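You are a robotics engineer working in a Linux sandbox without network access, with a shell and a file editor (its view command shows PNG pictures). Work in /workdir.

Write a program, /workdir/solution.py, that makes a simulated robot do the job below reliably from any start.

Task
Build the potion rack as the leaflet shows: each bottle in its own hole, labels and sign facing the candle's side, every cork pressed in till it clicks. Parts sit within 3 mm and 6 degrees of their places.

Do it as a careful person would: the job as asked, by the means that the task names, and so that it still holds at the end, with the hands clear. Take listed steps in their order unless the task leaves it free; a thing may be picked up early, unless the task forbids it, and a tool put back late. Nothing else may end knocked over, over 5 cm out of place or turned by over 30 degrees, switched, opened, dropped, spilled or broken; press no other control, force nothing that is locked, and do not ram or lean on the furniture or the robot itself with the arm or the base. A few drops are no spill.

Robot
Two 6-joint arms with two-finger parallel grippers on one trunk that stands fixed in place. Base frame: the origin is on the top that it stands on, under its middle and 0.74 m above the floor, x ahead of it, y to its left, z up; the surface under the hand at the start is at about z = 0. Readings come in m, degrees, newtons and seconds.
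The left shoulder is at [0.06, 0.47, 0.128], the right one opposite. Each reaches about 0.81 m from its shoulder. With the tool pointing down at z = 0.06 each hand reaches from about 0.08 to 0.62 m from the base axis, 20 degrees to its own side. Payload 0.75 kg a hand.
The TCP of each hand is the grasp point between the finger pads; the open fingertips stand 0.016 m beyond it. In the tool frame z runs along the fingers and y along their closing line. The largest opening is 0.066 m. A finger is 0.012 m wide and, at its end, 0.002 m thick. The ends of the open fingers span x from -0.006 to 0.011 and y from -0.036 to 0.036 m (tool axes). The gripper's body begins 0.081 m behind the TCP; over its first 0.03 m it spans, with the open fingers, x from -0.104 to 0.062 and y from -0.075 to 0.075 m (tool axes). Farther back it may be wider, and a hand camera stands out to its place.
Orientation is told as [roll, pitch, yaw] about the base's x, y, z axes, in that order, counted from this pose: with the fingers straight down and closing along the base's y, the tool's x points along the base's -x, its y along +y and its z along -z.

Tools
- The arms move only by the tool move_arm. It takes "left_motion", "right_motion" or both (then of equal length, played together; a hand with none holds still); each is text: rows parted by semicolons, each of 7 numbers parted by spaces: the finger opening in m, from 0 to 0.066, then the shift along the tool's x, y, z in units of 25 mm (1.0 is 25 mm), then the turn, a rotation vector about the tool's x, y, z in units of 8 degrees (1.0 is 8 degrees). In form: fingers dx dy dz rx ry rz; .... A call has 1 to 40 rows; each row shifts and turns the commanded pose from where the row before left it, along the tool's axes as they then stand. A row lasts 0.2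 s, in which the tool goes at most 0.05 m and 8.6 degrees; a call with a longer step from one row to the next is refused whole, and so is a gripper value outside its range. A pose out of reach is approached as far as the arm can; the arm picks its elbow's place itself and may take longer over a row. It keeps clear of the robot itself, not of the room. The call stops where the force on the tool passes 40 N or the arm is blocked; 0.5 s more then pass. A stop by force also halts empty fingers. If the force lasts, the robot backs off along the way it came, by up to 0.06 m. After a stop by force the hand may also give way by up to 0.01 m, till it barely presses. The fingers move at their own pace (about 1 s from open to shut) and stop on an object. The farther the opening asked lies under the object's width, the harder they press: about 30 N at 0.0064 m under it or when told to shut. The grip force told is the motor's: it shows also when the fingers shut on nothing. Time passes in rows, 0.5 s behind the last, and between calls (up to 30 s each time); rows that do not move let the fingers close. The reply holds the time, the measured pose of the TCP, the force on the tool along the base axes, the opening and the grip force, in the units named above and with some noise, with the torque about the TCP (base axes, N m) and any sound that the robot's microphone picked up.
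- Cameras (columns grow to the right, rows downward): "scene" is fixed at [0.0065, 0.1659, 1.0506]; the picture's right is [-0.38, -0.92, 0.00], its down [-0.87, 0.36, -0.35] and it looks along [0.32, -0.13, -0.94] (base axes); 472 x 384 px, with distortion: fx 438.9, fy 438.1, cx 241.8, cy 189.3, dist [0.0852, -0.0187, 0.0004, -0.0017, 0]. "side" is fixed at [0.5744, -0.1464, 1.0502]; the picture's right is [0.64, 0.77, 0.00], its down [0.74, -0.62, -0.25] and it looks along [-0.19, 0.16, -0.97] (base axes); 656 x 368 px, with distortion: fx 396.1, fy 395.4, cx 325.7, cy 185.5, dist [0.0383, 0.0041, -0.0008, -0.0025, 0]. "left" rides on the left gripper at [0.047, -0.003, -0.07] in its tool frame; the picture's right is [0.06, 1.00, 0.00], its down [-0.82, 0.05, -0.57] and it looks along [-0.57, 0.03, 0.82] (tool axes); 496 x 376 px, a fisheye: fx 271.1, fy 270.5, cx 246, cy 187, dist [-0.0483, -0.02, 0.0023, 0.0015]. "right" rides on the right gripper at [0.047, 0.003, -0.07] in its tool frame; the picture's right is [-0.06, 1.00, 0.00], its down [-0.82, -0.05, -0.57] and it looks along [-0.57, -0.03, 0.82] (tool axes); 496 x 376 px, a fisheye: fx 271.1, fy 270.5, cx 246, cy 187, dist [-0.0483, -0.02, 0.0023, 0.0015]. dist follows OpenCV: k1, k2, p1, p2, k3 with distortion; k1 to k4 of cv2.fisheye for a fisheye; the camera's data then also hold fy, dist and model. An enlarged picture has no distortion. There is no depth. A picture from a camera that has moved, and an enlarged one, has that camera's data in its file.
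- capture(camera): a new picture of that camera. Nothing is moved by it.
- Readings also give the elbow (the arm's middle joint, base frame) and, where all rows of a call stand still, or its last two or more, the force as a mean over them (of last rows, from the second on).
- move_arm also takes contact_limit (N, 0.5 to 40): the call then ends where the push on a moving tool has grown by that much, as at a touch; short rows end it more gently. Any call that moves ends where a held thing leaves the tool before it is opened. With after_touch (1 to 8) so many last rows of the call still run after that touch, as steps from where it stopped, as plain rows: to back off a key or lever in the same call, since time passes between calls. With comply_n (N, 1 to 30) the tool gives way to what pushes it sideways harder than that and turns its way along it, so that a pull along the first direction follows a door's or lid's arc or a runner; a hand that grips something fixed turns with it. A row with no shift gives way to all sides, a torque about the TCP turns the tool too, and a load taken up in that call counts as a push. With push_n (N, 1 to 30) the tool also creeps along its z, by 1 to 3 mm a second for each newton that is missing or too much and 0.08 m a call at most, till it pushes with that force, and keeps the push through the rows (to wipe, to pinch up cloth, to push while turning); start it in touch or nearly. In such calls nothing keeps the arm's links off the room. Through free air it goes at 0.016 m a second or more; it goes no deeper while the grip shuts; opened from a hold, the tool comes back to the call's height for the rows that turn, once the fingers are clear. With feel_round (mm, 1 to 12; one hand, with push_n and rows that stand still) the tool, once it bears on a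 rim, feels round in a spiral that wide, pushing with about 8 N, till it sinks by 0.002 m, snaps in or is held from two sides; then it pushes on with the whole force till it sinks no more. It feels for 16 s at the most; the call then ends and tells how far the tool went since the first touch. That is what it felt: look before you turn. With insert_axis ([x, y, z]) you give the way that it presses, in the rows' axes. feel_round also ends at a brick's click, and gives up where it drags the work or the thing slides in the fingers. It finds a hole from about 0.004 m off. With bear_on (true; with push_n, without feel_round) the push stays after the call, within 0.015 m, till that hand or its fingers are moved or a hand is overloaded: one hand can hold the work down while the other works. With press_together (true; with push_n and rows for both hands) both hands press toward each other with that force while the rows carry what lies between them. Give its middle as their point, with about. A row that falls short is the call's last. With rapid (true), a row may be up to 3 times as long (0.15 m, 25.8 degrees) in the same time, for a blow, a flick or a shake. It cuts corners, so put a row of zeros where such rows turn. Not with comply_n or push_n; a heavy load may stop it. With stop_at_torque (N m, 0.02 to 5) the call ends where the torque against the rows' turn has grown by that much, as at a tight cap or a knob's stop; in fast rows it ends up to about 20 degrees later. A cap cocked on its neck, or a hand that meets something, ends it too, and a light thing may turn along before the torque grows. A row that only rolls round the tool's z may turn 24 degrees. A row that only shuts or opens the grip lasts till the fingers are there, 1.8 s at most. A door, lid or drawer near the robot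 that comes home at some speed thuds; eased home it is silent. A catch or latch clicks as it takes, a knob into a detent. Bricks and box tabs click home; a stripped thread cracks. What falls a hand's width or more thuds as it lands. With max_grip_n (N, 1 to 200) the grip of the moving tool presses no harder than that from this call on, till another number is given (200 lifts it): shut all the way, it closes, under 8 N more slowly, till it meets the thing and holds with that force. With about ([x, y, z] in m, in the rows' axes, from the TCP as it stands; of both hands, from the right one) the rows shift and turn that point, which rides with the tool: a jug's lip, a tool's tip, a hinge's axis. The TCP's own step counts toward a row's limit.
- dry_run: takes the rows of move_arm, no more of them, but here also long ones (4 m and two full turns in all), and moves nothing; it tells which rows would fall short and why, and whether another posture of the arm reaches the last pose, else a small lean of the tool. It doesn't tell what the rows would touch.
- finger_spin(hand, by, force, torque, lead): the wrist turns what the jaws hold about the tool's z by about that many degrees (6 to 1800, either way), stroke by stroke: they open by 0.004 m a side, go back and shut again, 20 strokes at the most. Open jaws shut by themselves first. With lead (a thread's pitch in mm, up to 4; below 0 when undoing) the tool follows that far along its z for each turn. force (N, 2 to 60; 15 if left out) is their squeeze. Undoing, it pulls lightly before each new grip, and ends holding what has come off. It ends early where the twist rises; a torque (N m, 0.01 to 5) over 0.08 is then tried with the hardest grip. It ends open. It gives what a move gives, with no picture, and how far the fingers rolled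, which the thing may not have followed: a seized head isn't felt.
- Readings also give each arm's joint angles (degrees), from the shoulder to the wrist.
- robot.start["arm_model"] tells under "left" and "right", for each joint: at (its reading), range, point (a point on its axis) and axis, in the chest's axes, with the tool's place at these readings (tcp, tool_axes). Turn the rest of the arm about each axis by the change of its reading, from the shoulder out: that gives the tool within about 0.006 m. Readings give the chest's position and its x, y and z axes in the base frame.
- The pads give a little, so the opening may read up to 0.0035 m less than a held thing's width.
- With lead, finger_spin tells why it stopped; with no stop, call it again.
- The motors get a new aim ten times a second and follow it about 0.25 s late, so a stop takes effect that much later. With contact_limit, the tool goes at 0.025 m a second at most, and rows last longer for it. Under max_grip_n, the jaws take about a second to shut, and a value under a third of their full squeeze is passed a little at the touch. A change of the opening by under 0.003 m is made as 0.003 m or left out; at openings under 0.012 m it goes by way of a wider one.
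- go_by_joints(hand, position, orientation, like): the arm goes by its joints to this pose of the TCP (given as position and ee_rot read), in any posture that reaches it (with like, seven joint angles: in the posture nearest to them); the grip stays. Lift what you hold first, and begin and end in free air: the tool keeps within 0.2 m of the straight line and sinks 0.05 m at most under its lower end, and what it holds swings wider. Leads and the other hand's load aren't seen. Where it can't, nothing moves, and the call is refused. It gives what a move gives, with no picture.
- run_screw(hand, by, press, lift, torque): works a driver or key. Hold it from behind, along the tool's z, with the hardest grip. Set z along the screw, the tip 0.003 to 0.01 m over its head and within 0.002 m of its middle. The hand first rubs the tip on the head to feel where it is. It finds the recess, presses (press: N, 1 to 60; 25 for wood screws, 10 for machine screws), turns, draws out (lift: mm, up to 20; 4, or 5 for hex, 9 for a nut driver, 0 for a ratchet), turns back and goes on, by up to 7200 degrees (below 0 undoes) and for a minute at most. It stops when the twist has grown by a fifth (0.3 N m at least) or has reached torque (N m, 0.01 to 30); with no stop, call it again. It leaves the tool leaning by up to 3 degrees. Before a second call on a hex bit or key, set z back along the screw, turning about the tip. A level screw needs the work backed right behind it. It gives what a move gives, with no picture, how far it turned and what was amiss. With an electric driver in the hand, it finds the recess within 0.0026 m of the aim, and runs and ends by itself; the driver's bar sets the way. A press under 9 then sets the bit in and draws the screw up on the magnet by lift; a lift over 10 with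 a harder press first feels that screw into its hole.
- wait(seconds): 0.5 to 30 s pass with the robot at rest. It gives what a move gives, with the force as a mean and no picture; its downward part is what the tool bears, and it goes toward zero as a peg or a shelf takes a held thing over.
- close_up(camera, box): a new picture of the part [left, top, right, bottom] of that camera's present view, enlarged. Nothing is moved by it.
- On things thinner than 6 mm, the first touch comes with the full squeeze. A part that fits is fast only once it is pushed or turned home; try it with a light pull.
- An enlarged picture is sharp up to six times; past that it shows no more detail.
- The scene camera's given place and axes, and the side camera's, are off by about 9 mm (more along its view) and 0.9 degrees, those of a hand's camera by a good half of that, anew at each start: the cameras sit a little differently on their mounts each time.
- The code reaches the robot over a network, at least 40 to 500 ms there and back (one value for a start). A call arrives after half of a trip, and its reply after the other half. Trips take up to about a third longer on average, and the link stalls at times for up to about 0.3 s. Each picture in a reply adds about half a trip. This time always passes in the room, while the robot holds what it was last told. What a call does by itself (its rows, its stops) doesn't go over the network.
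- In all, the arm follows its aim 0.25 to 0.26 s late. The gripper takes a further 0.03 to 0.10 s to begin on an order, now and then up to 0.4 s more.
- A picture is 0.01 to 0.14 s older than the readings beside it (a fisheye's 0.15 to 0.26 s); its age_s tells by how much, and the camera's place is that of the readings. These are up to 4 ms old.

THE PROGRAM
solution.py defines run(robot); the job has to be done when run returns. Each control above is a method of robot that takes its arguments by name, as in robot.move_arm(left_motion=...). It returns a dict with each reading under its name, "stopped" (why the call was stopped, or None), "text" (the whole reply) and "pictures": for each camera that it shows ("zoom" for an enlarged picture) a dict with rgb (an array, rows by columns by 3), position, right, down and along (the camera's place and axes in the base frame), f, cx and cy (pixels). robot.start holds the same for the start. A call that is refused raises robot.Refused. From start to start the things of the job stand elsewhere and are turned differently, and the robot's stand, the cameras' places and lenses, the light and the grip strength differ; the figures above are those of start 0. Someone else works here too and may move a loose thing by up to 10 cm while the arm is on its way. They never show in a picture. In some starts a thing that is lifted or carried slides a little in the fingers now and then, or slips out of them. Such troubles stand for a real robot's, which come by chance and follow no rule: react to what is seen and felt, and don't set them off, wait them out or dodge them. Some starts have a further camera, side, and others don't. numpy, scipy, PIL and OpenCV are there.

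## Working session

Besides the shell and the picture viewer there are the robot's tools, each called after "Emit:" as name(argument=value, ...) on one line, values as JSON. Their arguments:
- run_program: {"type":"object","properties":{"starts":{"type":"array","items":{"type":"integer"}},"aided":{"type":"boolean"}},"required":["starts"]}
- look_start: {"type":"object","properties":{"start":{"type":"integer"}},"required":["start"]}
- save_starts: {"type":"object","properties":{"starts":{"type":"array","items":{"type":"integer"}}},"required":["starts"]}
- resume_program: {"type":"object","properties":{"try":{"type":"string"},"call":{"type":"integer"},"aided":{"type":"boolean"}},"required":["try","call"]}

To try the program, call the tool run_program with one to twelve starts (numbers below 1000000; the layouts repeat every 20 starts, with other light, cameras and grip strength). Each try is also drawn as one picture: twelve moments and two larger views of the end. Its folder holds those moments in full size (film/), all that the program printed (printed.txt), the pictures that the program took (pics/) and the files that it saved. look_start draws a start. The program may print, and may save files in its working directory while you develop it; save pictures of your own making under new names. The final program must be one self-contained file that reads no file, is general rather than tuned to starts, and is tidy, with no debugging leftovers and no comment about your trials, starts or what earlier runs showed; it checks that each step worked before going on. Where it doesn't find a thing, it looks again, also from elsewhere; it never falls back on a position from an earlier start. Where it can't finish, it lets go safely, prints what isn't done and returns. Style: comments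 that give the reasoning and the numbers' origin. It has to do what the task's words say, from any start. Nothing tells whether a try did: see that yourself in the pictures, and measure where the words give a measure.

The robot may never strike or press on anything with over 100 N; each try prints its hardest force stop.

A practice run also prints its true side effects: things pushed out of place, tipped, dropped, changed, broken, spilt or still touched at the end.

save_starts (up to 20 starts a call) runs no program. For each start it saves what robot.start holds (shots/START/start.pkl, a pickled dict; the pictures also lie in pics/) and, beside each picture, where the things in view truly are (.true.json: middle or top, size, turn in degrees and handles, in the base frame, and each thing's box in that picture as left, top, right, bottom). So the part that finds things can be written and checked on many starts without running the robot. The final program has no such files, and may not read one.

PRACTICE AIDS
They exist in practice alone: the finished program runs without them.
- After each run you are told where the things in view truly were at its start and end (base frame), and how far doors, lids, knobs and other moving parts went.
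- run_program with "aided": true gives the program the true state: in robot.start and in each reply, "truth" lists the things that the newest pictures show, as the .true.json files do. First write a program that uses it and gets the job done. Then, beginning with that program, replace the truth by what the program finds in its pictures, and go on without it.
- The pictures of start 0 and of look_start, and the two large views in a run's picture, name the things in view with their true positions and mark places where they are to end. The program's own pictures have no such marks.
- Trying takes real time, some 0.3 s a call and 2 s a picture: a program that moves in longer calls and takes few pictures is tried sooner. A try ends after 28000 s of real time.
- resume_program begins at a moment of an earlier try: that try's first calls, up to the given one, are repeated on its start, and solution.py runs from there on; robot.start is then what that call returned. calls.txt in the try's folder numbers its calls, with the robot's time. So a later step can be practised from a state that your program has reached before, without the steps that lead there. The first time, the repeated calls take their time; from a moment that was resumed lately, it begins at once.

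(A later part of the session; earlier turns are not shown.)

```bash
cd /workdir && cat src/60_room.py src/62_kinds.py src/70_bench.py
```

```text
# ------------------------------------------------------------------ keeping clear of things

def skin(sections, step):
    """Points, about step mm apart, on the walls between four-cornered sections."""
    points = []
    for low, high in zip(sections, sections[1:]):
        for t in np.linspace(0, 1, 2 + int(np.abs(high - low).max() / step)):
            ring = low + t * (high - low)
            for a, b in zip(ring, np.roll(ring, -1, 0)):
                points += list(np.linspace(a, b, 1 + int(np.linalg.norm(b - a) / step), endpoint=False))
    return np.array(points) * MM


def box_skin(corners, step):
    low, high = corners[:4], corners[4:]
    return skin([0 * low + low.mean(0), low, high, 0 * high + high.mean(0)], step)


# The gripper's body in the tool frame: rail, camera with its stalk, the larger camera housing, motor and wrist.
BODY = [block(30, 75, -102, -81), block(16, 10, -97, -72, 46), block(22, 30, -132, -86, -84),
        block(38, 30, -225, -102)]
BODY_POINTS = np.concatenate([box_skin(corners, 16) for corners in BODY])
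BODY_ROOM = 7 * MM      # the body is farther from what the camera measures than the fingers are, and less well known
HAND_CORNERS = np.concatenate(BODY + [sections[-1] for sections in finger_sections(0.02)]) * MM
HAND_SHAPE = Shape().solid(np.concatenate(BODY + [block(8, 36, 15, 16)])).done()


@functools.lru_cache(maxsize=None)
def hand_points(opening):
    """Points on the hand, and how much more room than the fingertips each of them needs."""
    fingers = np.concatenate([skin(sections[k], step) for sections in finger_sections(opening)
                              for k, step in ((slice(0, 3), 9), (slice(2, 4), 4))])
    return np.r_[fingers, BODY_POINTS], np.r_[ramp(fingers[:, 2], 0, -0.06) * 3 * MM, [BODY_ROOM] * len(BODY_POINTS)]


def stands_shape():
    """The robot's post and the feet of its arms."""
    s = Shape().lathe(52, 0, 52, 20).lathe(45, 0, 45, 900)
    for y in (-470, 470):
        s.solid(np.r_[np.c_[circle(115, 60, y), [0] * 32], np.c_[circle(80, 60, y), [170] * 32]][::4])
    return s.done()


STANDS = stands_shape(), np.eye(4)


def furniture(plinth):
    """What stands fixed round the plinth, as (shape, pose)."""
    leaflet = Shape().solid([(x, y, z) for y in (-212, 212) for x, z in ((183, -21), (318, 246), (380, -21))])
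    holders = Shape()
    for y in (-290, 290):
        holders.solid(block(21, 11, -13, -3, 125, y))
    for y in (-64, 64):
        holders.solid(block(10, 17, -13, -3, 135, y))
    for x, y in itertools.product((-30, 30), (-121, 121)):
        holders.solid(block(17, 4, -13, -5, x, y))
    for y in (-46, 46):
        holders.solid(block(30, 4, -13, -5, -98, y))
    walls = Shape().solid(block(500, 50, -21, 900, 0, -655)).solid(block(50, 700, -21, 900, 450, 0))
    cloths = Shape().solid(block(70, 70, -21, 30, 0, 515)).solid(block(50, 60, -21, 20, 35, -510))
    fixed = leaflet.done(), holders.done(), walls.done(), cloths.done(), PLINTH
    return [(shape, plinth) for shape in fixed] + [STANDS, (BOARD, plinth @ BOARD_AT)]


class Obstacles:
    def __init__(self, things):
        self.things = [(shape, inv(T), *self.bounds(apply(T, shape.points))) for shape, T in things]

    @staticmethod
    def bounds(points, margin=0.03):
        return points.min(0) - margin, points.max(0) + margin

    def clearance(self, points, room=0.0):
        """The least distance from the points to the table or a thing, told up to about 2 cm."""
        room = np.broadcast_to(room, len(points))
        least, (low, high) = min(0.02, (points[:, 2] - room).min()), self.bounds(points, 0)
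        for shape, back, start, end in self.things:
            if np.all(high > start) and np.all(low < end):
                near = np.all((points > start) & (points < end), axis=1)
                if near.any():
                    least = min(least, (shape.distance(apply(back, points[near])) - room[near]).min())
        return least

    def hand(self, T, opening):
        points, room = hand_points(round(opening, 3))
        return self.clearance(apply(T, points), room)


def lifted(arm, T, height):
    """T brought up to a height, and moved sideways as far as the arm's limits demand."""
    steps = np.array(list(itertools.product(np.arange(-15, 16) * 0.01, repeat=2)))
    options = np.tile(raised(T, max(0, height - T[2, 3])), (len(steps), 1, 1))
    options[:, :2, 3] += steps
    return options[np.argmin(arm.strain(options) + 30 * np.linalg.norm(steps, axis=1))]


class Route:
    """Ways to a goal: straight up to a gate, across by the joints (which also unwinds the wrist) to another, and
    straight down. On the move the arm strays by up to 15 mm, so the room asked for grows to that away from the ends."""

    def __init__(self, arm, goal, obstacles):
        self.arm, self.obstacles = arm, obstacles
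        self.ends = [(T, min(self.clearance(T), 12 * MM) - 1 * MM) for T in (arm.T, goal)]
        self.floor = min(3 * MM, *(room for _, room in self.ends)) - 1 * MM

    def clearance(self, T):
        arm, least = self.arm, self.obstacles.hand(T, self.arm.opening)
        return min(least, self.obstacles.clearance(apply(T @ arm.hold, arm.held.kind.skin))) if arm.held else least

    def spare(self, poses):
        """The least share of the room asked for that there is, from the first pose that is within the arm's limits."""
        allowed, least = np.isfinite(self.arm.strain(np.array(poses), 0.25)), 1.0
        if not allowed[allowed.argmax():].all():
            return -math.inf
        for T in poses:
            asked = min(room + 0.25 * (distance_between(T, end) + degrees_between(T, end) * MM) for end, room in self.ends)
            least = min(least, (self.clearance(T) - self.floor) / (min(asked, 17 * MM) - self.floor))
        return least

    def gate(self, end, height):
        """The freest way between an end and a height, as (spare, pose up there)."""
        best, top = (-math.inf, end), lifted(self.arm, end, height)
        for x, y in [(0, 0), *circle(0.025)[::4], *circle(0.06)[::4]]:
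            gate = shift(x, y) @ top
            if best[0] < 1 and self.arm.strain(gate) < math.inf:
                best = max(best, (self.spare(line(end, gate, 0.012, 7)), gate), key=lambda option: option[0])
        return best

    def by_joints(self, A, B):
        a, b = self.arm.backward(A), self.arm.backward(B)
        count = 1 + int(max(np.abs(b - a)[:3].max() / 3, np.abs(b - a).max() / 6))
        return [self.arm.forward(a + (b - a) * (i + 1) / count) for i in range(count)]

    def options(self):
        (start, _), (goal, _), gates = *self.ends, {}
        direct = self.by_joints(start, goal)
        yield self.spare(direct), [direct]
        for detour, height in itertools.product((False, True), (0.12, 0.16, 0.2, 0.24, 0.28, 0.32)):
            gates[height] = gates.get(height) or (self.gate(start, height), self.gate(goal, height))
            (up, A), (down, B) = gates[height]
            stops = [A, lifted(self.arm, self.arm.home, height), B] if detour else [A, B]
            across = [self.by_joints(*pair) for pair in zip(stops, stops[1:])]
            yield min(up, down, self.spare(sum(across, []))), [line(start, A, 0.02, 7), *across, line(B, goal, 0.015, 7)]

    def legs(self):
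        best = -math.inf, None
        for option in self.options():
            best = max(best, option, key=lambda option: option[0])
            if best[0] >= 1:
                break
        if best[0] < 1: print('   route', round(best[0], 2), [round(room * 1000, 1) for _, room in self.ends])
        if best[0] < 0.2:
            raise Failure("no free way for the " + self.arm.side + " hand")
        return best[1]

# ------------------------------------------------------------------ parts and ways to hold them

PINCH = np.array([2.5, 0, 11]) * MM     # the middle of the patch that grips, 5 mm behind the fingertips
TIPS = np.array([2.8, 0, 16]) * MM      # the middle of the shut fingertips
Grasp = collections.namedtuple("Grasp", "T width cost")        # T is the tool's pose in the part's frame
# What gives a part away in a picture: colours, the point where they centre, their spread (mm), their least share.
Mark = collections.namedtuple("Mark", "tones point size share")
LEANS = np.array([0, 10, -10, 20, -20, 30, -30, 38, -38, 45, -45, 52, -52, 60, -60])
LEVEL = np.array([75, -75, 90, -90, 105, -105])         # for a part that lies
OVER = np.array([120, -120, 135, -135, 145, -145])      # for one that stands on its head


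def grasps(point, yaws, width, leans, cost=0.0, back=0.0):
    """Grasps at a point (mm), closing along the part's y turned by each yaw, and leaning about that line. The
    fingers stay back by so many mm from their usual depth."""
    turns = [rot("zy", yaw, lean) @ DOWN for yaw in yaws for lean in leans]
    return [Grasp(pose(R, np.multiply(point, MM) - R @ (PINCH + back * MM * EZ)), width * MM, cost) for R in turns]


class Kind:
    """entry is how far above its place (mm) a part first meets what takes it, and rests are the ways in which it
    can be at rest, each at several yaws. The shape is the same after each of so many turns about its z."""

    def __init__(self, name, shape, entry, ways, rests, mark, turns):
        self.name, self.shape, self.entry, self.rests, self.mark = name, shape, entry * MM, rests, mark
        self.grasps = [g for g in ways if shape.distance(apply(g.T, BODY_POINTS)).min() > 8 * MM]
        self.turns = np.array([pose(rot("z", 360 * i / turns)) for i in range(turns)])
        self.round, self.flat = turns > 4, np.ptp(shape.points, axis=0)[:2].min() < 0.01
        spans = [np.linspace(a, b, 2 + int((b - a) / 0.006)) for a, b in zip(shape.points.min(0), shape.points.max(0))]
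        grid = np.array(list(itertools.product(*spans)))
        points = np.r_[shape.edges[:, :3], grid[np.abs(shape.distance(grid) + 2 * MM) < 2.5 * MM]]
        self.skin = points[np.unique((points / 0.004).round(), axis=0, return_index=True)[1]]


def any_yaw(R, span=360, step=15):
    return [rot("z", yaw) @ R for yaw in range(0, span, step)]


SIDES, FACES = (0, 180), (90, 270)
UPRIGHT, LYING = np.eye(3), rot("y", 90)
QUARTERS = [pose(R) for R in any_yaw(UPRIGHT, step=90)]
FLAT = [any_yaw(rot("x", 90), step=10), any_yaw(rot("x", -90), step=10)]
END_KIND = Kind("end", END, 9, grasps((0, 0, 65), SIDES, 6, LEANS) + grasps((0, 0, 90), SIDES, 6, LEANS, 1.0), [],
                Mark(["black"], EZ * 0.04, 14, 0.5), 2)
SHELF_KIND = Kind("shelf", SHELF, 96, grasps((0, 0, 1), SIDES, 15, LEANS[:7]), [any_yaw(UPRIGHT, 180, 6)],
                  Mark(["orange"], SHELF.middle, 50, 0.5), 2)
SIGN_KIND = Kind("sign", SIGN, 22, grasps((0, 0, 24), FACES, 4, LEANS), [], Mark(["purple"], SIGN.middle, 40, 0.4), 2)
BOTTLE_KIND = Kind("bottle", BOTTLE, 22, grasps((0, 0, 42), SIDES + FACES, 30, np.r_[LEANS, LEVEL]),
                   [any_yaw(UPRIGHT, 90), any_yaw(LYING)], Mark(COLOURS, EZ * 0.04, 12, 0.05), 4)
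# Distance is what one camera tells worst, and with the tool leaning back that would be sideways to the neck.
CORK_KIND = Kind("cork", CORK, 8, [g for lean in LEANS for g in grasps((0, 0, 15), [0], 19, [lean], 2 * ramp(lean, 5, -20))]
                 + grasps((0, 0, 13), [0], 19, LEVEL) + grasps((0, 0, 9), [0], 19, OVER, back=0.5), [[UPRIGHT], [rot("y", 180)], any_yaw(LYING, step=30)],
                 Mark(["tan"], CORK.middle, 7, 0.5), 24)
CANDLE_KIND = Kind("candle", CANDLE, 9, grasps((0, 0, 32), [0], 16, np.r_[LEANS, LEVEL], back=1.5),
                   [[UPRIGHT], any_yaw(LYING)], Mark(["flame"], EZ * 0.051, 4, 0.02), 24)


class Part:
    """place is its pose in the finished rack, from the middle of the plinth's top; hosts are the parts that take
    it there, if other than the plinth."""

    def __init__(self, name, kind, place, hosts=(), T=None, colour=None):
        self.name, self.kind, self.shape, self.T, self.colour = name, kind, kind.shape, T, colour
        self.votes, self.last_seen = None, None     # for the label being on each face; where it was before it got lost
        self.place, self.hosts, self.placed = shift(*np.multiply(place, MM)), hosts, False
        self.turns = kind.turns if kind.round else kind.turns[:1]       # in which it may be set in its place

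    @property
    def middle(self):
        return apply(self.T, self.shape.middle)

    def label_known(self):
        return self.votes is None or np.sum(self.votes > 0) == 1 or np.sum(self.votes < 0) == 3

    def lose(self):
        self.last_seen, self.T, self.placed = self.middle, None, False


def kit(plinth):
    """The parts in the leaflet's order. The bottles run from left to right as in COLOURS, 46 mm apart."""
    ends = [Part(name + " end", END_KIND, (12, 97 * side, -9), T=plinth @ END_AT[side])
            for name, side in (("right", -1), ("left", 1))]
    shelf = Part("shelf", SHELF_KIND, (12, 0, 18), ends, plinth @ SHELF_AT)
    bottles = [Part(c + " bottle", BOTTLE_KIND, (12, 69 - 46 * i, 0), [shelf], colour=c)
               for i, c in enumerate(COLOURS)]
    corks = [Part(f"cork of the {b.name}", CORK_KIND, b.place[:3, 3] / MM + (0, 0, 58), [b]) for b in bottles]
    sign = Part("sign", SIGN_KIND, (12, 0, 92), ends, plinth @ SIGN_AT)
    return [*ends, shelf, *bottles, *corks, sign, Part("candle", CANDLE_KIND, (-29, -62, -9))]

# ------------------------------------------------------------------ the bench: what stands where

class Bench:
    def __init__(self, robot):
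        self.arms = [Arm(robot, "right"), Arm(robot, "left")]
        self.plinth, self.parts, self.fixed = None, [], [STANDS]

    def lay_out(self, plinth):
        self.plinth, self.parts, self.fixed = plinth, kit(plinth), furniture(plinth)

    def follow(self, seen):
        """The board isn't fixed: if the plinth is seen well off where it was, all that is on the board has slid along."""
        off = gap(seen, self.plinth) * (0, 0, 1, 1, 1, 0)
        if np.linalg.norm(off[3:]) > 3 * MM or abs(off[2]) > math.radians(1.5):
            print('   FOLLOW', fmt(off))
            slide = nudge(self.plinth, off) @ inv(self.plinth)
            for part in self.parts:
                if part.T is not None and not self.holder(part) and self.ground(part.middle) > 0:
                    part.T = slide @ part.T
            self.plinth, self.fixed = slide @ self.plinth, furniture(slide @ self.plinth)

    def place_of(self, part):
        return self.plinth @ part.place

    def other(self, arm):
        return self.arms[1 - self.arms.index(arm)]

    def holder(self, part):
        return next((arm for arm in self.arms if arm.held is part), None)

    def ground(self, point):
        """The height of the plinth, the board or the table under a point."""
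        for shape, T in ((PLINTH, self.plinth), (BOARD, self.plinth @ BOARD_AT)):
            if np.all(np.abs(apply(inv(T), point)[:2]) < shape.points.max(0)[:2]):
                return T[2, 3]
        return 0.0

    def off_rim(self, point):
        """The outward direction if a point is within 35 mm of the board's rim, else None."""
        T = self.plinth @ BOARD_AT
        local = apply(inv(T), point)[:2]
        beyond = np.abs(local) - BOARD.points.max(0)[:2]
        axis = beyond.argmax()
        return T[:3, axis] * np.sign(local[axis]) if abs(beyond[axis]) < 0.035 else None

    def things(self, *but):
        return [(p.shape, p.T) for p in self.parts if p.T is not None and p not in but and not self.holder(p)]

    def loads(self, *but):
        return [(arm.held.shape, arm.T @ arm.hold) for arm in self.arms if arm.held and arm.held not in but]

    def obstacles(self, arm, *but):
        """What is in a hand's way; with no arm given, all but the hands and their loads."""
        others = [(HAND_SHAPE, self.other(arm).T)] + self.loads(arm.held) if arm else []
        return Obstacles(self.fixed + others + self.things(*but))

    def screens(self, views, *but):
        """All that may hide something in these views."""
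        hands = {view.side: fingers_in(view) for view in views}
        hands.update({arm.side: (fingers_shape(arm.opening), arm.T) for arm in self.arms if arm.side not in hands})
        return list(hands.values()) + self.loads(*but) + self.fixed[:2] + self.things(*but)

    def vantage(self, point, distance, slants, worth=lambda sight: 0, *but):
        """The best place from which an empty hand's camera has a free sight of a point, between its open fingers
        and slanting by so many degrees from the vertical, as (arm, tool pose, direction of sight); or None."""
        free = [arm for arm in self.arms if not arm.held]
        options, obstacles = [], self.obstacles(free[0] if len(free) == 1 else None)
        for arm, yaw, slant, off in itertools.product(free, range(0, 360, 20), slants, (30, 10)):
            T = arm.eye_on(point, rot("zy", yaw, off - slant) @ DOWN, distance, off)
            sight, strain = unit(point - (T @ arm.mount())[:3, 3]), arm.strain(T)
            way = distance_between(T, arm.T) + degrees_between(T, arm.T) / 300
            cost = strain + 2 * np.linalg.norm(T[:2, 3] - arm.shoulder[:2]) + 1.5 * way - worth(sight)
            if strain < 3 and cost < math.inf:
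                options.append((cost, arm, T, sight))
        for _, arm, T, sight in sorted(options, key=lambda option: option[0]):
            eye = collections.namedtuple("Eye", "T")(T @ arm.mount())
            if not unseen(eye, point[None], self.fixed[:1] + self.things(*but), 0.015)[0]:
                if min(obstacles.hand(T, 0.066), obstacles.hand(raised(T, -0.03), 0.066)) > 0.012 and arm.reaches(T):
                    return arm, T, sight
        return None

    def stand_at(self, vantage):
        arm, T, sight = vantage
        arm.grip = 0.066
        self.travel(arm, T)
        return arm, sight

    def missing(self):
        return [part for part in self.parts if part.T is None]

    def is_vacant(self, point):
        return Obstacles(self.things()).clearance(point[None]) > 0

    def travel(self, arm, goal):
        """Take one arm to a pose, with the other one out of the way unless it holds something."""
        other = self.other(arm)
        if not other.held and distance_between(other.T, other.home) > 0.05:
            self.go(other, other.home)
        self.go(arm, goal)

    def go(self, arm, goal):
        arm.witnessing = None
        with arm.trying(goal):
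            must(arm.follow(Route(arm, goal, self.obstacles(arm)).legs()))
```

```bash
cd /workdir && cat src/71_start.py src/72_plan.py src/73_search.py
```

```text
# ------------------------------------------------------------------ finding the kit and calibrating on it

KIT = (Shape().add(PLINTH).add(SHELF, SHELF_AT).add(BOARD, BOARD_AT).add(SIGN, SIGN_AT).add(END, END_AT[1])
       .add(END, END_AT[-1]).done())
# Looks at the kit for the left arm (the right one mirrors them), spread over the postures that the job needs: the
# point looked at (from the plinth, m), the tool's yaw, pitch and roll (degrees), and the distance (m).
CALIBRATION_LOOKS = (
    (-0.035, 0.06, 0, -20, -10, 0.26), (-0.035, 0.06, 0, 0, -30, 0.28), (-0.035, 0.06, -60, -40, 0, 0.3),
    (-0.035, 0.06, -90, -20, 0, 0.28), (-0.035, 0.06, 80, 5, 0, 0.28), (-0.04, 0.0, 0, 10, 0, 0.2),
    (-0.04, 0.0, -150, -10, 10, 0.2), (0.09, 0.22, 20, -10, 0, 0.26), (0.09, 0.22, -130, -25, 0, 0.26),
    (-0.07, 0.17, -60, -25, 0, 0.25), (-0.06, 0.1, 130, -10, -15, 0.24))


def kit_in(view):
    """The plinth's pose as told by the orange shelf that lies before it, or None."""
    mask = cv2.morphologyEx(np.uint8(view.tone("orange") > 0.4), cv2.MORPH_CLOSE, np.ones((5, 5)))
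    best = 0.06, None
    for contour in cv2.findContours(mask, cv2.RETR_EXTERNAL, cv2.CHAIN_APPROX_SIMPLE)[0]:
        (x, y), sides, angle = cv2.minAreaRect(np.float32(view.at_height(contour[:, 0], 0.02)[:, :2]))
        misfit = np.abs(np.sort(sides) - (0.054, 0.216)).sum()
        if misfit < best[0] and view.inside(contour, 2).all():
            yaw = (angle + 90 * (sides[0] > sides[1]) + 90) % 180 - 90
            best = misfit, pose(rot("z", yaw), (x, y, PLINTH_TOP + SHELF_AT[2, 3])) @ inv(SHELF_AT)
    return best[1]


def look_pose(arm, plinth, x, y, yaw, pitch, roll, distance):
    R = plinth[:3, :3] @ rot("zyx", arm.sign * yaw, pitch, arm.sign * roll) @ DOWN
    return lifted(arm, arm.eye_on(apply(plinth, (x, arm.sign * y, 0)), R, distance, 8), 0.16)


def balance(arm, plinth):
    """Set the camera's white balance by the board's wood, and give a wide view with that balance."""
    view = arm.look()
    grid = list(itertools.product(np.linspace(-0.13, 0.1, 24), np.linspace(-0.28, 0.28, 40), [BOARD_AT[2, 3]]))
    pixels = view.project(apply(plinth, grid))
    colours = sample(view.picture["rgb"], pixels[view.inside(pixels)])
    arm.white = np.median(colours[colours[:, 0] >= np.percentile(colours[:, 0] - colours[:, 2], 30) + colours[:, 2]],
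                          axis=0) / BOARD_RGB
    return arm.look()


def find_kit(bench, arm):
    """A wide view with the kit in it, and the plinth's pose there. The search begins in the middle of the stretch
    that both hands reach."""
    near = shift(0.31, -0.02, PLINTH_TOP) if bench.plinth is None else bench.plinth
    for x, y in ((0, 0), (0, -0.07), (0, 0.09), (0.07, 0), (-0.07, 0)):
        bench.travel(arm, look_pose(arm, shift(x, y) @ near, -0.05, 0.02, 0, -10, -12, 0.29))
        view = balance(arm, shift(x, y) @ near)
        for red in (1, 1.06, 0.94):
            seen = kit_in(View(view.picture, view.T, arm.white * (red, 1, 1)))
            if seen is not None and distance_between(seen, near) < 0.25:
                view = balance(arm, seen)
                fit = locate(KIT, seen, spread(3, 15), [view], [fingers_in(view)])
                if fit.support > 0.6 and fit.count > 120:
                    return view, fit.T
    raise Failure("the kit is not to be seen")


def calibrate(bench):
    """The readings are off by millimetres and degrees, so each arm first learns its errors from its own camera."""
    calibration = None
    for arm in bench.arms:
        view, seen = find_kit(bench, arm)
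        yaw = math.degrees(math.atan2(seen[1, 0], seen[0, 0]))
        calibration = calibration or Calibration(bench.arms, pose(rot("z", yaw), (*seen[:2, 3], PLINTH_TOP)))
        bench.lay_out(calibration.plinth(calibration.x))
        good = [calibration.sight(arm, view, KIT, view.q, [fingers_in(view)], seen)]
        openings = [0.066, 0.03]
        for look in CALIBRATION_LOOKS:
            bench.lay_out(calibration.plinth(calibration.x))
            T = look_pose(arm, bench.plinth, *look)
            if math.isinf(arm.strain(T)) or bench.obstacles(None).hand(raised(T, -0.06), 0.066) < 0:
                print('   skip', look)
                continue
            bench.travel(arm, T)
            if openings:
                arm.fingers(openings[0])
                view = arm.look(arm.T[:3, 3], 0.045)
                view.T = view.mount
                if calibration.sight(arm, view, fingers_shape(arm.opening), None, least=0.9):
                    openings.pop(0)
                arm.fingers(0.066)
            view = arm.look()
            start = None if sum(good) > 3 else kit_in(view)
            good.append(calibration.sight(arm, view, KIT, view.q, [fingers_in(view), bench.fixed[0]], start))
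        if sum(good) < 5 or 0.066 in openings:
            raise Failure(f"the {arm.side} camera gives too few clear views of the kit")
    bench.lay_out(calibration.plinth(calibration.x))
    return calibration

# ------------------------------------------------------------------ choosing hand and grasp

Hold = collections.namedtuple("Hold", "cost T opening")     # T is the part's pose, with the turn chosen if there are several
Move = collections.namedtuple("Move", "arm grasp start end final")
HOVER = 0.028           # how high above the mouth of its place a part is brought, with room for the arm's sag
MOVE_COST = 3.0         # as against the costs of a strained arm, a leaning tool or a tight fit, which reach about 3 each
GRAZE = 3 * MM          # as a last resort the hand may come that much too close, since it gives way by more


def standoff(part, grasp):
    """How far back along the tool's z the fingertips are clear of the part, with 2 cm to spare."""
    points = apply(inv(grasp.T), part.kind.skin)
    return 0.036 - points[np.abs(points[:, 0]) < 0.035, 2].min()


class Stand:
    """A part at one pose, or at several that look alike, and what it costs to hold it there in each of some ways
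    (arm, grasp). The part leaves or comes upright by rise, and the hand along its own z. The costs begin as lower
    bounds, and take in the obstacles when hold is asked."""

    def __init__(self, part, poses, ways, obstacles, rise=0.03, lean_cost=6):
        self.part, self.poses, self.ways, self.obstacles, self.rise = part, poses, ways, obstacles, rise
        self.rough, self.holds = [], {}
        floor = apply(poses[0], part.shape.points)[:, 2].min()
        for arm, own in itertools.groupby(ways, lambda way: way[0]):
            tools = poses @ np.array([grasp.T for _, grasp in own])[:, None]
            reach = np.maximum(arm.strain(shift(z=rise) @ tools), arm.strain(tools @ shift(z=-0.05)))
            # The fingers must close level on the part, or they would roll it.
            cost = arm.strain(tools) + 0.8 * reach + lean_cost * (1 + tools[..., 2, 2]) + 6 * np.abs(tools[..., 2, 1])
            lowest = (tools[..., 2, :3] @ HAND_CORNERS.T).min(-1) + tools[..., 2, 3]
            self.rough += list(np.where(lowest > min(floor, BOARD_TOP) - GRAZE, cost, math.inf))
        self.costs = np.min(self.rough, 1)

    def hold(self, way):
        if way not in self.holds:
            (arm, grasp), best = self.ways[way], Hold(math.inf, None, None)
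            for k, play in itertools.product(np.argsort(self.rough[way]), (16 * MM, 9 * MM)):
                cost, opening = self.rough[way][k] + 0.5 * (play < 0.01), min(grasp.width + play, 0.066)
                if cost < best.cost:
                    cost += self.crowding(self.poses[k] @ grasp.T, grasp, opening)
                    if cost < best.cost and arm.reaches(self.poses[k] @ grasp.T):
                        best = Hold(cost, self.poses[k], opening)
            self.holds[way], self.costs[way] = best, best.cost
        return self.holds[way]

    def crowding(self, tool, grasp, opening):
        back, least = standoff(self.part, grasp), math.inf
        for T in (tool, tool @ shift(z=-back / 2), tool @ shift(z=-back), raised(tool, self.rise)):
            least = min(least, self.obstacles.hand(T, opening))
            if least < -GRAZE:
                return math.inf
        return 3 * ramp(least, 5 * MM, 0) ** 2 + 15 * ramp(least, 0, -GRAZE)


def free_spots(bench, part):
    """Spots on the board, and how much room is left round a part that is set down on each."""
    spots = apply(bench.plinth @ BOARD_AT, [(x, y, 0) for x in np.arange(-0.12, 0.1, 0.015) for y in np.arange(-0.27, 0.28, 0.015)])
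    things = [(PLINTH, bench.plinth), bench.fixed[1]] + bench.things(part)
    return spots, np.min([shape.distance(apply(inv(T), spots)) for shape, T in things], 0) - part.shape.radius


def stages(bench, part, ways, obstacles):
    """Stands on free spots of the board, where a part can be set down to be taken anew."""
    spots, room = free_spots(bench, part)
    stands = []
    for x, y in ((-0.1, 0), (-0.07, 0.15), (-0.07, -0.15), (0, 0.23), (0, -0.23), (-0.1, 0.26), (-0.1, -0.26)):
        worth = np.minimum(room, 0.04) - 0.25 * np.linalg.norm(spots - apply(bench.plinth, (x, y, 0)), axis=1)
        for R in sum(part.kind.rests, []) if room[worth.argmax()] > 0.003 else []:
            foot = np.r_[(R @ part.shape.middle)[:2], (part.shape.points @ R[2]).min()]
            stands.append(Stand(part, pose(R, spots[worth.argmax()] - foot) @ part.kind.turns, ways, obstacles))
    return stands


def cheapest_chain(start, goal, between, may_finish):
    """The cheapest moves from start to goal, three at most, as (cost, [(stand, way, stand), ...])."""
    stands, extra = [start] + between, MOVE_COST + np.array([grasp.cost for _, grasp in start.ways])
    barred = np.array([0 if may_finish(stand) else math.inf for stand in stands])
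    while True:
        costs, to_go, layers = np.array([stand.costs for stand in stands]), None, []
        for _ in range(3):
            arrive = goal.costs[None] if to_go is None else costs[1:] + to_go[1:, None]
            leave = costs + extra + arrive.min(0, initial=math.inf) + (barred[:, None] if to_go is None else 0)
            to_go = leave.min(1)
            layers.append((to_go[0], leave, arrive))
        count = int(np.argmin([layer[0] for layer in layers]))
        if math.isinf(layers[count][0]):
            return math.inf, []
        at, chain = 0, []
        for i in range(count, -1, -1):
            way = layers[i][1][at].argmin()
            after = layers[i][2][:, way].argmin() + 1
            chain.append((stands[at], way, stands[after] if i else goal))
            at = after
        unsure = [(stand, way) for a, way, b in chain for stand in (a, b) if way not in stand.holds]
        if not unsure:
            return layers[count][0], chain
        unsure[0][0].hold(unsure[0][1])


def next_move(bench, part):
    """The first move of the cheapest way to bring a part to its place, from where it is or as it is held."""
    kind, obstacles, holder = part.kind, bench.obstacles(None, part), bench.holder(part)
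    ways = [(arm, grasp) for arm in bench.arms for grasp in kind.grasps]
    ways += [(holder, Grasp(inv(holder.hold), holder.grasp.width, 0))] if holder else []
    start = Stand(part, part.T @ part.turns, ways, obstacles)
    goal = Stand(part, bench.place_of(part) @ part.turns, ways, obstacles, kind.entry + HOVER, 15)
    if holder:
        start.costs[:], start.costs[-1] = math.inf, 0
        start.holds[len(ways) - 1] = Hold(0, part.T, holder.opening)

    def may_finish(stand):
        """A stand's turns ignore where a part's face is, which only an upright part can make up for."""
        return part.label_known() if stand is start else kind.round or tilt_of(stand.poses[0]) < 1

    cost, chain = cheapest_chain(start, goal, [], may_finish)
    regrip = holder and holder.regrip
    if cost > 2 * MOVE_COST or regrip:
        between = stages(bench, part, ways, obstacles)
        chain = cheapest_chain(start, goal, between, lambda stand: may_finish(stand) and not (regrip and stand is start))[1] or chain
    if not chain:
        raise Failure("no hand can bring the " + part.name + " to its place")
    print('plan', part.name, round(cost, 2), [(ways[w][0].side, Rotation.from_matrix(ways[w][1].T[:3,:3]@DOWN).as_euler('ZXY',degrees=True).round()[::2].tolist(), round(float(a.hold(w).cost), 1), round(float(b.hold(w).cost), 1), (b.hold(w).T[:3, 3] * 1000).round().tolist(), round(tilt_of(b.hold(w).T))) for a, w, b in chain])
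    _, way, end = chain[0]
    return Move(*ways[way], start.hold(way), end.hold(way), end is goal)

# ------------------------------------------------------------------ finding the loose parts

def covered(view, things):
    """Which pixels show one of these things."""
    mask = np.zeros(view.size[::-1], np.uint8)
    for points in (apply(T, corners) for shape, T in things for corners in shape.corners):
        a, b = (points[k] for k in np.triu_indices(len(points), 1))
        to_a, to_b = view.depth(a) - 0.02, view.depth(b) - 0.02         # cut off what is behind the camera
        cut = to_a * to_b < 0
        points = np.r_[points[view.depth(points) > 0.02], a[cut] + (b - a)[cut] * (to_a[cut] / (to_a - to_b)[cut])[:, None]]
        if len(points) > 2:
            cv2.fillConvexPoly(mask, cv2.convexHull(np.int32(view.project(points).clip(-3e4, 3e4))), 1)
    return mask


def corners_in(view, free, per_mm):
    """How densely edges of several directions meet. The wood's grain and the board's rim run one way only."""
    colour = cv2.GaussianBlur(view.colour, (0, 0), 1.2)
    gx, gy = (cv2.Sobel(colour, cv2.CV_32F, *order) / 8 / (colour[..., :1] + 25) for order in ((1, 0), (0, 1)))
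    strength = np.sqrt(np.sum(gx * gx + gy * gy, 2)) + 1e-6
    weight = ramp(strength, 0.01, 0.025) / strength ** 2 * free
    xx, xy, yy = (cv2.GaussianBlur(np.sum(a * b, 2) * weight, (0, 0), 8 * per_mm) for a, b in ((gx, gx), (gx, gy), (gy, gy)))
    return (xx + yy) / 2 - np.hypot((xx - yy) / 2, xy)


def cues(view, kind, known):
    """Pixels, off the known things, where a part of this kind may have its mark; the clearest first."""
    wide = view.f * MM / view.depth(view.at_height(view.size / 2, 0.02))
    view, per_mm = view.reduced(min(1, 2 / wide)), min(wide, 2)
    free = cv2.distanceTransform(1 - covered(view, known), cv2.DIST_L2, 3) > 4 * per_mm
    if kind is CORK_KIND:       # it has much the colour of the wood
        maps = [corners_in(view, free, per_mm)]
    else:
        maps = [cv2.GaussianBlur(view.tone(tone) * free, (0, 0), kind.mark.size * per_mm) for tone in kind.mark.tones]
    strength = np.max(maps, 0)
    peaks = (strength == cv2.dilate(strength, np.ones((int(25 * per_mm),) * 2))) & (strength > 0.05)
    rows, columns = np.nonzero(peaks)
    return np.c_[columns, rows][np.argsort(-strength[peaks])][:12] * wide / per_mm


def resting(bench, kind, R, view, pixel):
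    """The pose, turned as R, at which a part rests on what is under it and has its mark at that pixel."""
    height = -((kind.shape.points - kind.mark.point) @ R[2]).min()
    height += bench.ground(view.at_height(pixel, height + BOARD_TOP) + R @ (kind.shape.middle - kind.mark.point))
    return pose(R, view.at_height(pixel, height) - R @ kind.mark.point)


def merit(fit, kind):
    """The length of silhouette (mm) that was found, less about half of all that was looked for, so that a small
    outline doesn't win by fitting a detail of a large one; and less for the part's colour left just outside it."""
    if not fit.outlines:
        return -math.inf
    view, stray = fit.outlines[0].view, 0
    if kind is not CORK_KIND:
        per_mm = view.f * MM / view.depth(fit.T[:3, 3])
        outside = cv2.distanceTransform(1 - covered(view, [(kind.shape, fit.T)]), cv2.DIST_L2, 3) / per_mm
        tone = max((view.tone(tone) for tone in kind.mark.tones), key=lambda tone: tone[outside == 0].sum())
        stray = min(tone[(outside > 1.5) & (outside < 12)].sum() / per_mm ** 2 / 3, 30)
    return (fit.score - 0.45) * fit.outlines[0].length / MM - stray


def recognise(bench, view, pixel, kind, screens):
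    """The best fit of a kind of part, standing or lying in any way, with its mark near a pixel. It is sought in a
    reduced picture, where edges are caught from farther off."""
    point, fits = view.at_height(pixel, 0.03), []
    rim, scale = bench.off_rim(point), 55 * view.depth(point) / (view.f * kind.shape.radius)
    small = view.reduced(min(scale, 1))
    sideways = [0.8 * kind.mark.size] * 2
    cov = spread([1.5, 1.5, 5], sideways + [1]) if rim is None else spread([4, 4, 5], sideways + [2.5])
    for rest, lean in itertools.product(kind.rests, [0] if rim is None else [0, 14, 22]):
        if not lean or rest[0][2, 2] > 0.9:     # standing with one side on the board, it leans outward
            tilt = turn(np.cross(EZ, rim) * math.radians(lean)) if lean else UPRIGHT
            starts = [resting(bench, kind, tilt @ R, view, pixel) for R in rest]
            fits.append(locate(kind.shape, starts[0], cov, [small], screens, starts, 5))
            if abs(rest[0][2, 2]) < 0.1:        # a lying thing looks much the same end for end
                middle = fits[-1].T @ shift(z=0.41 * kind.shape.points[:, 2].max())
                flipped = pose(rot("z", 180) @ middle[:3, :3], middle[:3, 3]) @ inv(middle) @ fits[-1].T
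                fits.append(Fit(kind.shape, flipped, cov, [small], screens))
    fits = [Fit(kind.shape, resting(bench, kind, fit.T[:3, :3], view, view.project(apply(fit.T, kind.mark.point))),
                cov, [view], screens, fit.T, 3) for fit in fits]
    return max(fits, key=lambda fit: merit(fit, kind))


def tone_of(view, kind, T, screens):
    """Which of its kind's colours a part has, or None. Glare and mirrored wood count for no colour."""
    mask = covered(view, [(kind.shape, T)]) > covered(view, screens)
    shares = [view.tone(tone)[mask].sum() / max(mask.sum(), 1) for tone in kind.mark.tones] + [0]
    print('   tone', kind.name, np.round(shares, 2))
    second, best = np.argsort(shares)[-2:]
    return kind.mark.tones[best] if shares[best] > kind.mark.share + 2.5 * shares[second] else None


def lettering(view, T, screens):
    """For each quarter turn of a bottle's pose, 1 if that puts the label on its -x face, -1 if that face is plain
    and 0 if it can't be seen. A label's letters lie 34 to 42 mm up; plain faces measure under 0.03, labels over 0.1."""
    y, z = np.meshgrid(np.linspace(-10, 10, 61), np.linspace(34, 42, 17))
    light, votes = np.log(view.colour[..., 0] + 10), []
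    for quarter in QUARTERS:
        points = apply(T @ quarter, np.dstack([0 * y - 15, y, z]) * MM)
        pixels, facing = view.project(points), unit(points[8, 30] - view.T[:3, 3]) @ (T @ quarter)[:3, 0]
        if facing < 0.2 or not view.inside(pixels).all() or unseen(view, points[::4, ::6].reshape(-1, 3), screens).any():
            votes.append(0)
        else:
            face = sample(light, pixels)
            strokes = np.percentile(np.abs(face[:, 2:] - face[:, :-2]), 75)
            print('   strokes', round(facing, 2), round(strokes, 3))
            votes.append(int(strokes > 0.08) - int(strokes < 0.045))
    return np.array(votes)


def shown(fit):
    """The share of a fitted shape's silhouette that its view shows."""
    whole = fit.outlines and Outline(fit.outlines[0].view.widened(), fit.shape, fit.T).length
    return whole and fit.outlines[0].length / whole


def inspect(bench, kind, T):
    """Take a closer look, from up to three sides, at what seemed a part at T, and enter it if it is a missing one."""
    middle, sights = apply(T, kind.shape.middle), []
    for _ in range(3):
        vantage = bench.vantage(middle, 0.2 + 2 * kind.shape.radius, (20, 32), lambda sight: -crowded(sight, sights))
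        if vantage is None:
            return
        arm, sight = bench.stand_at(vantage)
        view = arm.look([middle], kind.shape.radius + 0.02)
        screens, pixel = bench.screens([view]), view.project(apply(T, kind.mark.point))
        seeds = [pixel] + sorted(cues(view, kind, screens), key=lambda cue: np.linalg.norm(cue - pixel))[:1]
        fit = max((recognise(bench, view, seed, kind, screens) for seed in seeds), key=lambda fit: merit(fit, kind))
        tone = tone_of(view, kind, fit.T, screens)
        snap(fit, 'inspect ' + kind.name, view)
        print('   inspect', kind.name, tone, round(fit.score, 2), round(shown(fit), 2), (apply(fit.T, kind.shape.middle) * 1000).round(1), round(tilt_of(fit.T)))
        if fit.score > 0.63 and merit(fit, kind) > 12 and shown(fit) > 0.75 and tone:
            for part in bench.missing():
                if part.kind is kind and part.colour in (None, tone):
                    part.T, part.votes = fit.T, lettering(view, fit.T, screens) if part.colour else None
                    break
            return
        if fit.score < 0.5 and not tone:
            return
        sights.append(sight)
        if fit.score > 0.6:
            T, middle = fit.T, apply(fit.T, kind.shape.middle)


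def crowded(sight, sights):
    """A cost for looking again from much the same side."""
    return sum(3 * ramp(sight @ other, 0.7, 1) if sight @ other < 0.99 else math.inf for other in sights)


def search(bench, near):
    """Look over the table, outward from a point, till no part is missing; then anew from other angles."""
    grid = apply(bench.plinth, list(itertools.product(np.arange(-11, 12) * 0.03, np.arange(-16, 17) * 0.03, [0.005])))
    grid = grid[[bench.obstacles(None).clearance(point[None]) > 0 for point in grid]]
    for slants in ((15, 25), (32, 40), (4, 20)):
        todo = grid
        while bench.missing() and len(todo):
            apart = np.linalg.norm(todo[:, None] - todo, axis=2)
            pick = np.argmax(ramp(apart, 0.15, 0.05) @ np.exp(-np.linalg.norm(todo - near, axis=1) / 0.2))
            point, seen = todo[pick], apart[pick] < 0.035
            vantage = bench.vantage(point, 0.36, slants)
            if vantage:
                with contextlib.suppress(Failure):      # what can't be seen from here is left to the next round
                    arm, _ = bench.stand_at(vantage)
                    view = arm.look([point], 0.17)
                    screens = bench.screens([view])
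                    seen |= view.inside(view.project(todo), 45) & ~unseen(view, todo, screens, 0.012)
                    print('tile', arm.side, (point * 1000).round(), seen.sum(), len(todo))
                    snap(None, 'tile', view)
                    for kind, T in sightings(bench, view, screens):
                        if kind in [part.kind for part in bench.missing()] and bench.is_vacant(apply(T, kind.shape.middle)):
                            inspect(bench, kind, T)
            todo = todo[~seen]


def sightings(bench, view, screens):
    """What looks like a missing part in a wide view, as (kind, pose). Corks come last, since much looks like one."""
    found = []
    for kind in sorted({part.kind for part in bench.missing()}, key=lambda kind: -kind.shape.radius):
        for pixel in cues(view, kind, screens + bench.fixed[:-1] + [(k.shape, T) for k, T in found]):
            others = screens + [(k.shape, T) for k, T in found]
            if not sample(covered(view, others), [pixel])[0]:
                fit = recognise(bench, view, pixel, kind, others)
                if fit.score > 0.55 and merit(fit, kind) > 10 and tone_of(view, kind, fit.T, screens):
                    found.append((kind, fit.T))
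    return found


def read_label(bench, part):
    """Look at a bottle's faces till the label shows or three of them are plain, and turn its pose to suit."""
    sights = []
    while len(sights) < 5 and not part.label_known():
        unknown = np.array([(part.T @ quarter)[:3, 0] for quarter in QUARTERS])[part.votes == 0]
        vantage = bench.vantage(part.middle, 0.25, (25, 35, 45), lambda sight: (
            6 * ramp(unknown @ sight, 0.2, 0.33).sum() or -math.inf) - crowded(sight, sights), part)
        if vantage is None:
            break
        arm, sight = bench.stand_at(vantage)
        sights.append(sight)
        view = refind(bench, arm, part)[0]
        part.votes = part.votes + lettering(view, part.T, bench.screens([view], part))
    if part.label_known():
        quarter = part.votes.argmax()
        part.T, part.votes = part.T @ QUARTERS[quarter], np.roll(part.votes, -quarter)


def levelled(T, kind):
    """The nearest pose in which a part rests square on a flat top."""
    up = T[2, :3]
    ups = np.r_[np.eye(3), -np.eye(3)] if not kind.round else np.array([EZ, -EZ, unit(up * (1, 1, 0))])
    middle = T @ shift(*kind.shape.middle)
    return middle @ pose(turn(np.cross(ups[np.argmax(ups @ up)], up))) @ inv(middle) @ T


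def refind(bench, arm, part):
    """Measure anew where a loose part is. If it isn't there any more, it counts as missing."""
    views = pictures_of(arm, apply(part.T, part.shape.points), 0.012)
    screens, level = bench.screens(views, part), levelled(part.T, part.kind)
    fit = locate(part.shape, part.T, spread([1.5, 1.5, 2.5], [3, 3, 1.5]), views, screens)
    if part.kind.round and degrees_between(level, part.T) < 5:      # so small a thing shows its tilt poorly
        fit = max(Fit(part.shape, level, spread(0.3, [4, 4, 0.8]), views, screens, fit.T), fit,
                  key=lambda f: f.score - 0.08 * (f is fit))
    snap(fit, 'pre ' + part.name, views[0])
    print('   pre', part.name, round(fit.support, 2), round(fit.score, 2), fit.count, fmt(gap(fit.T, part.T)))
    if fit.score < 0.5 or fit.count < 30:
        part.lose()
        raise Failure("the " + part.name + " is not where it was")
    part.T = fit.T
    return views
```

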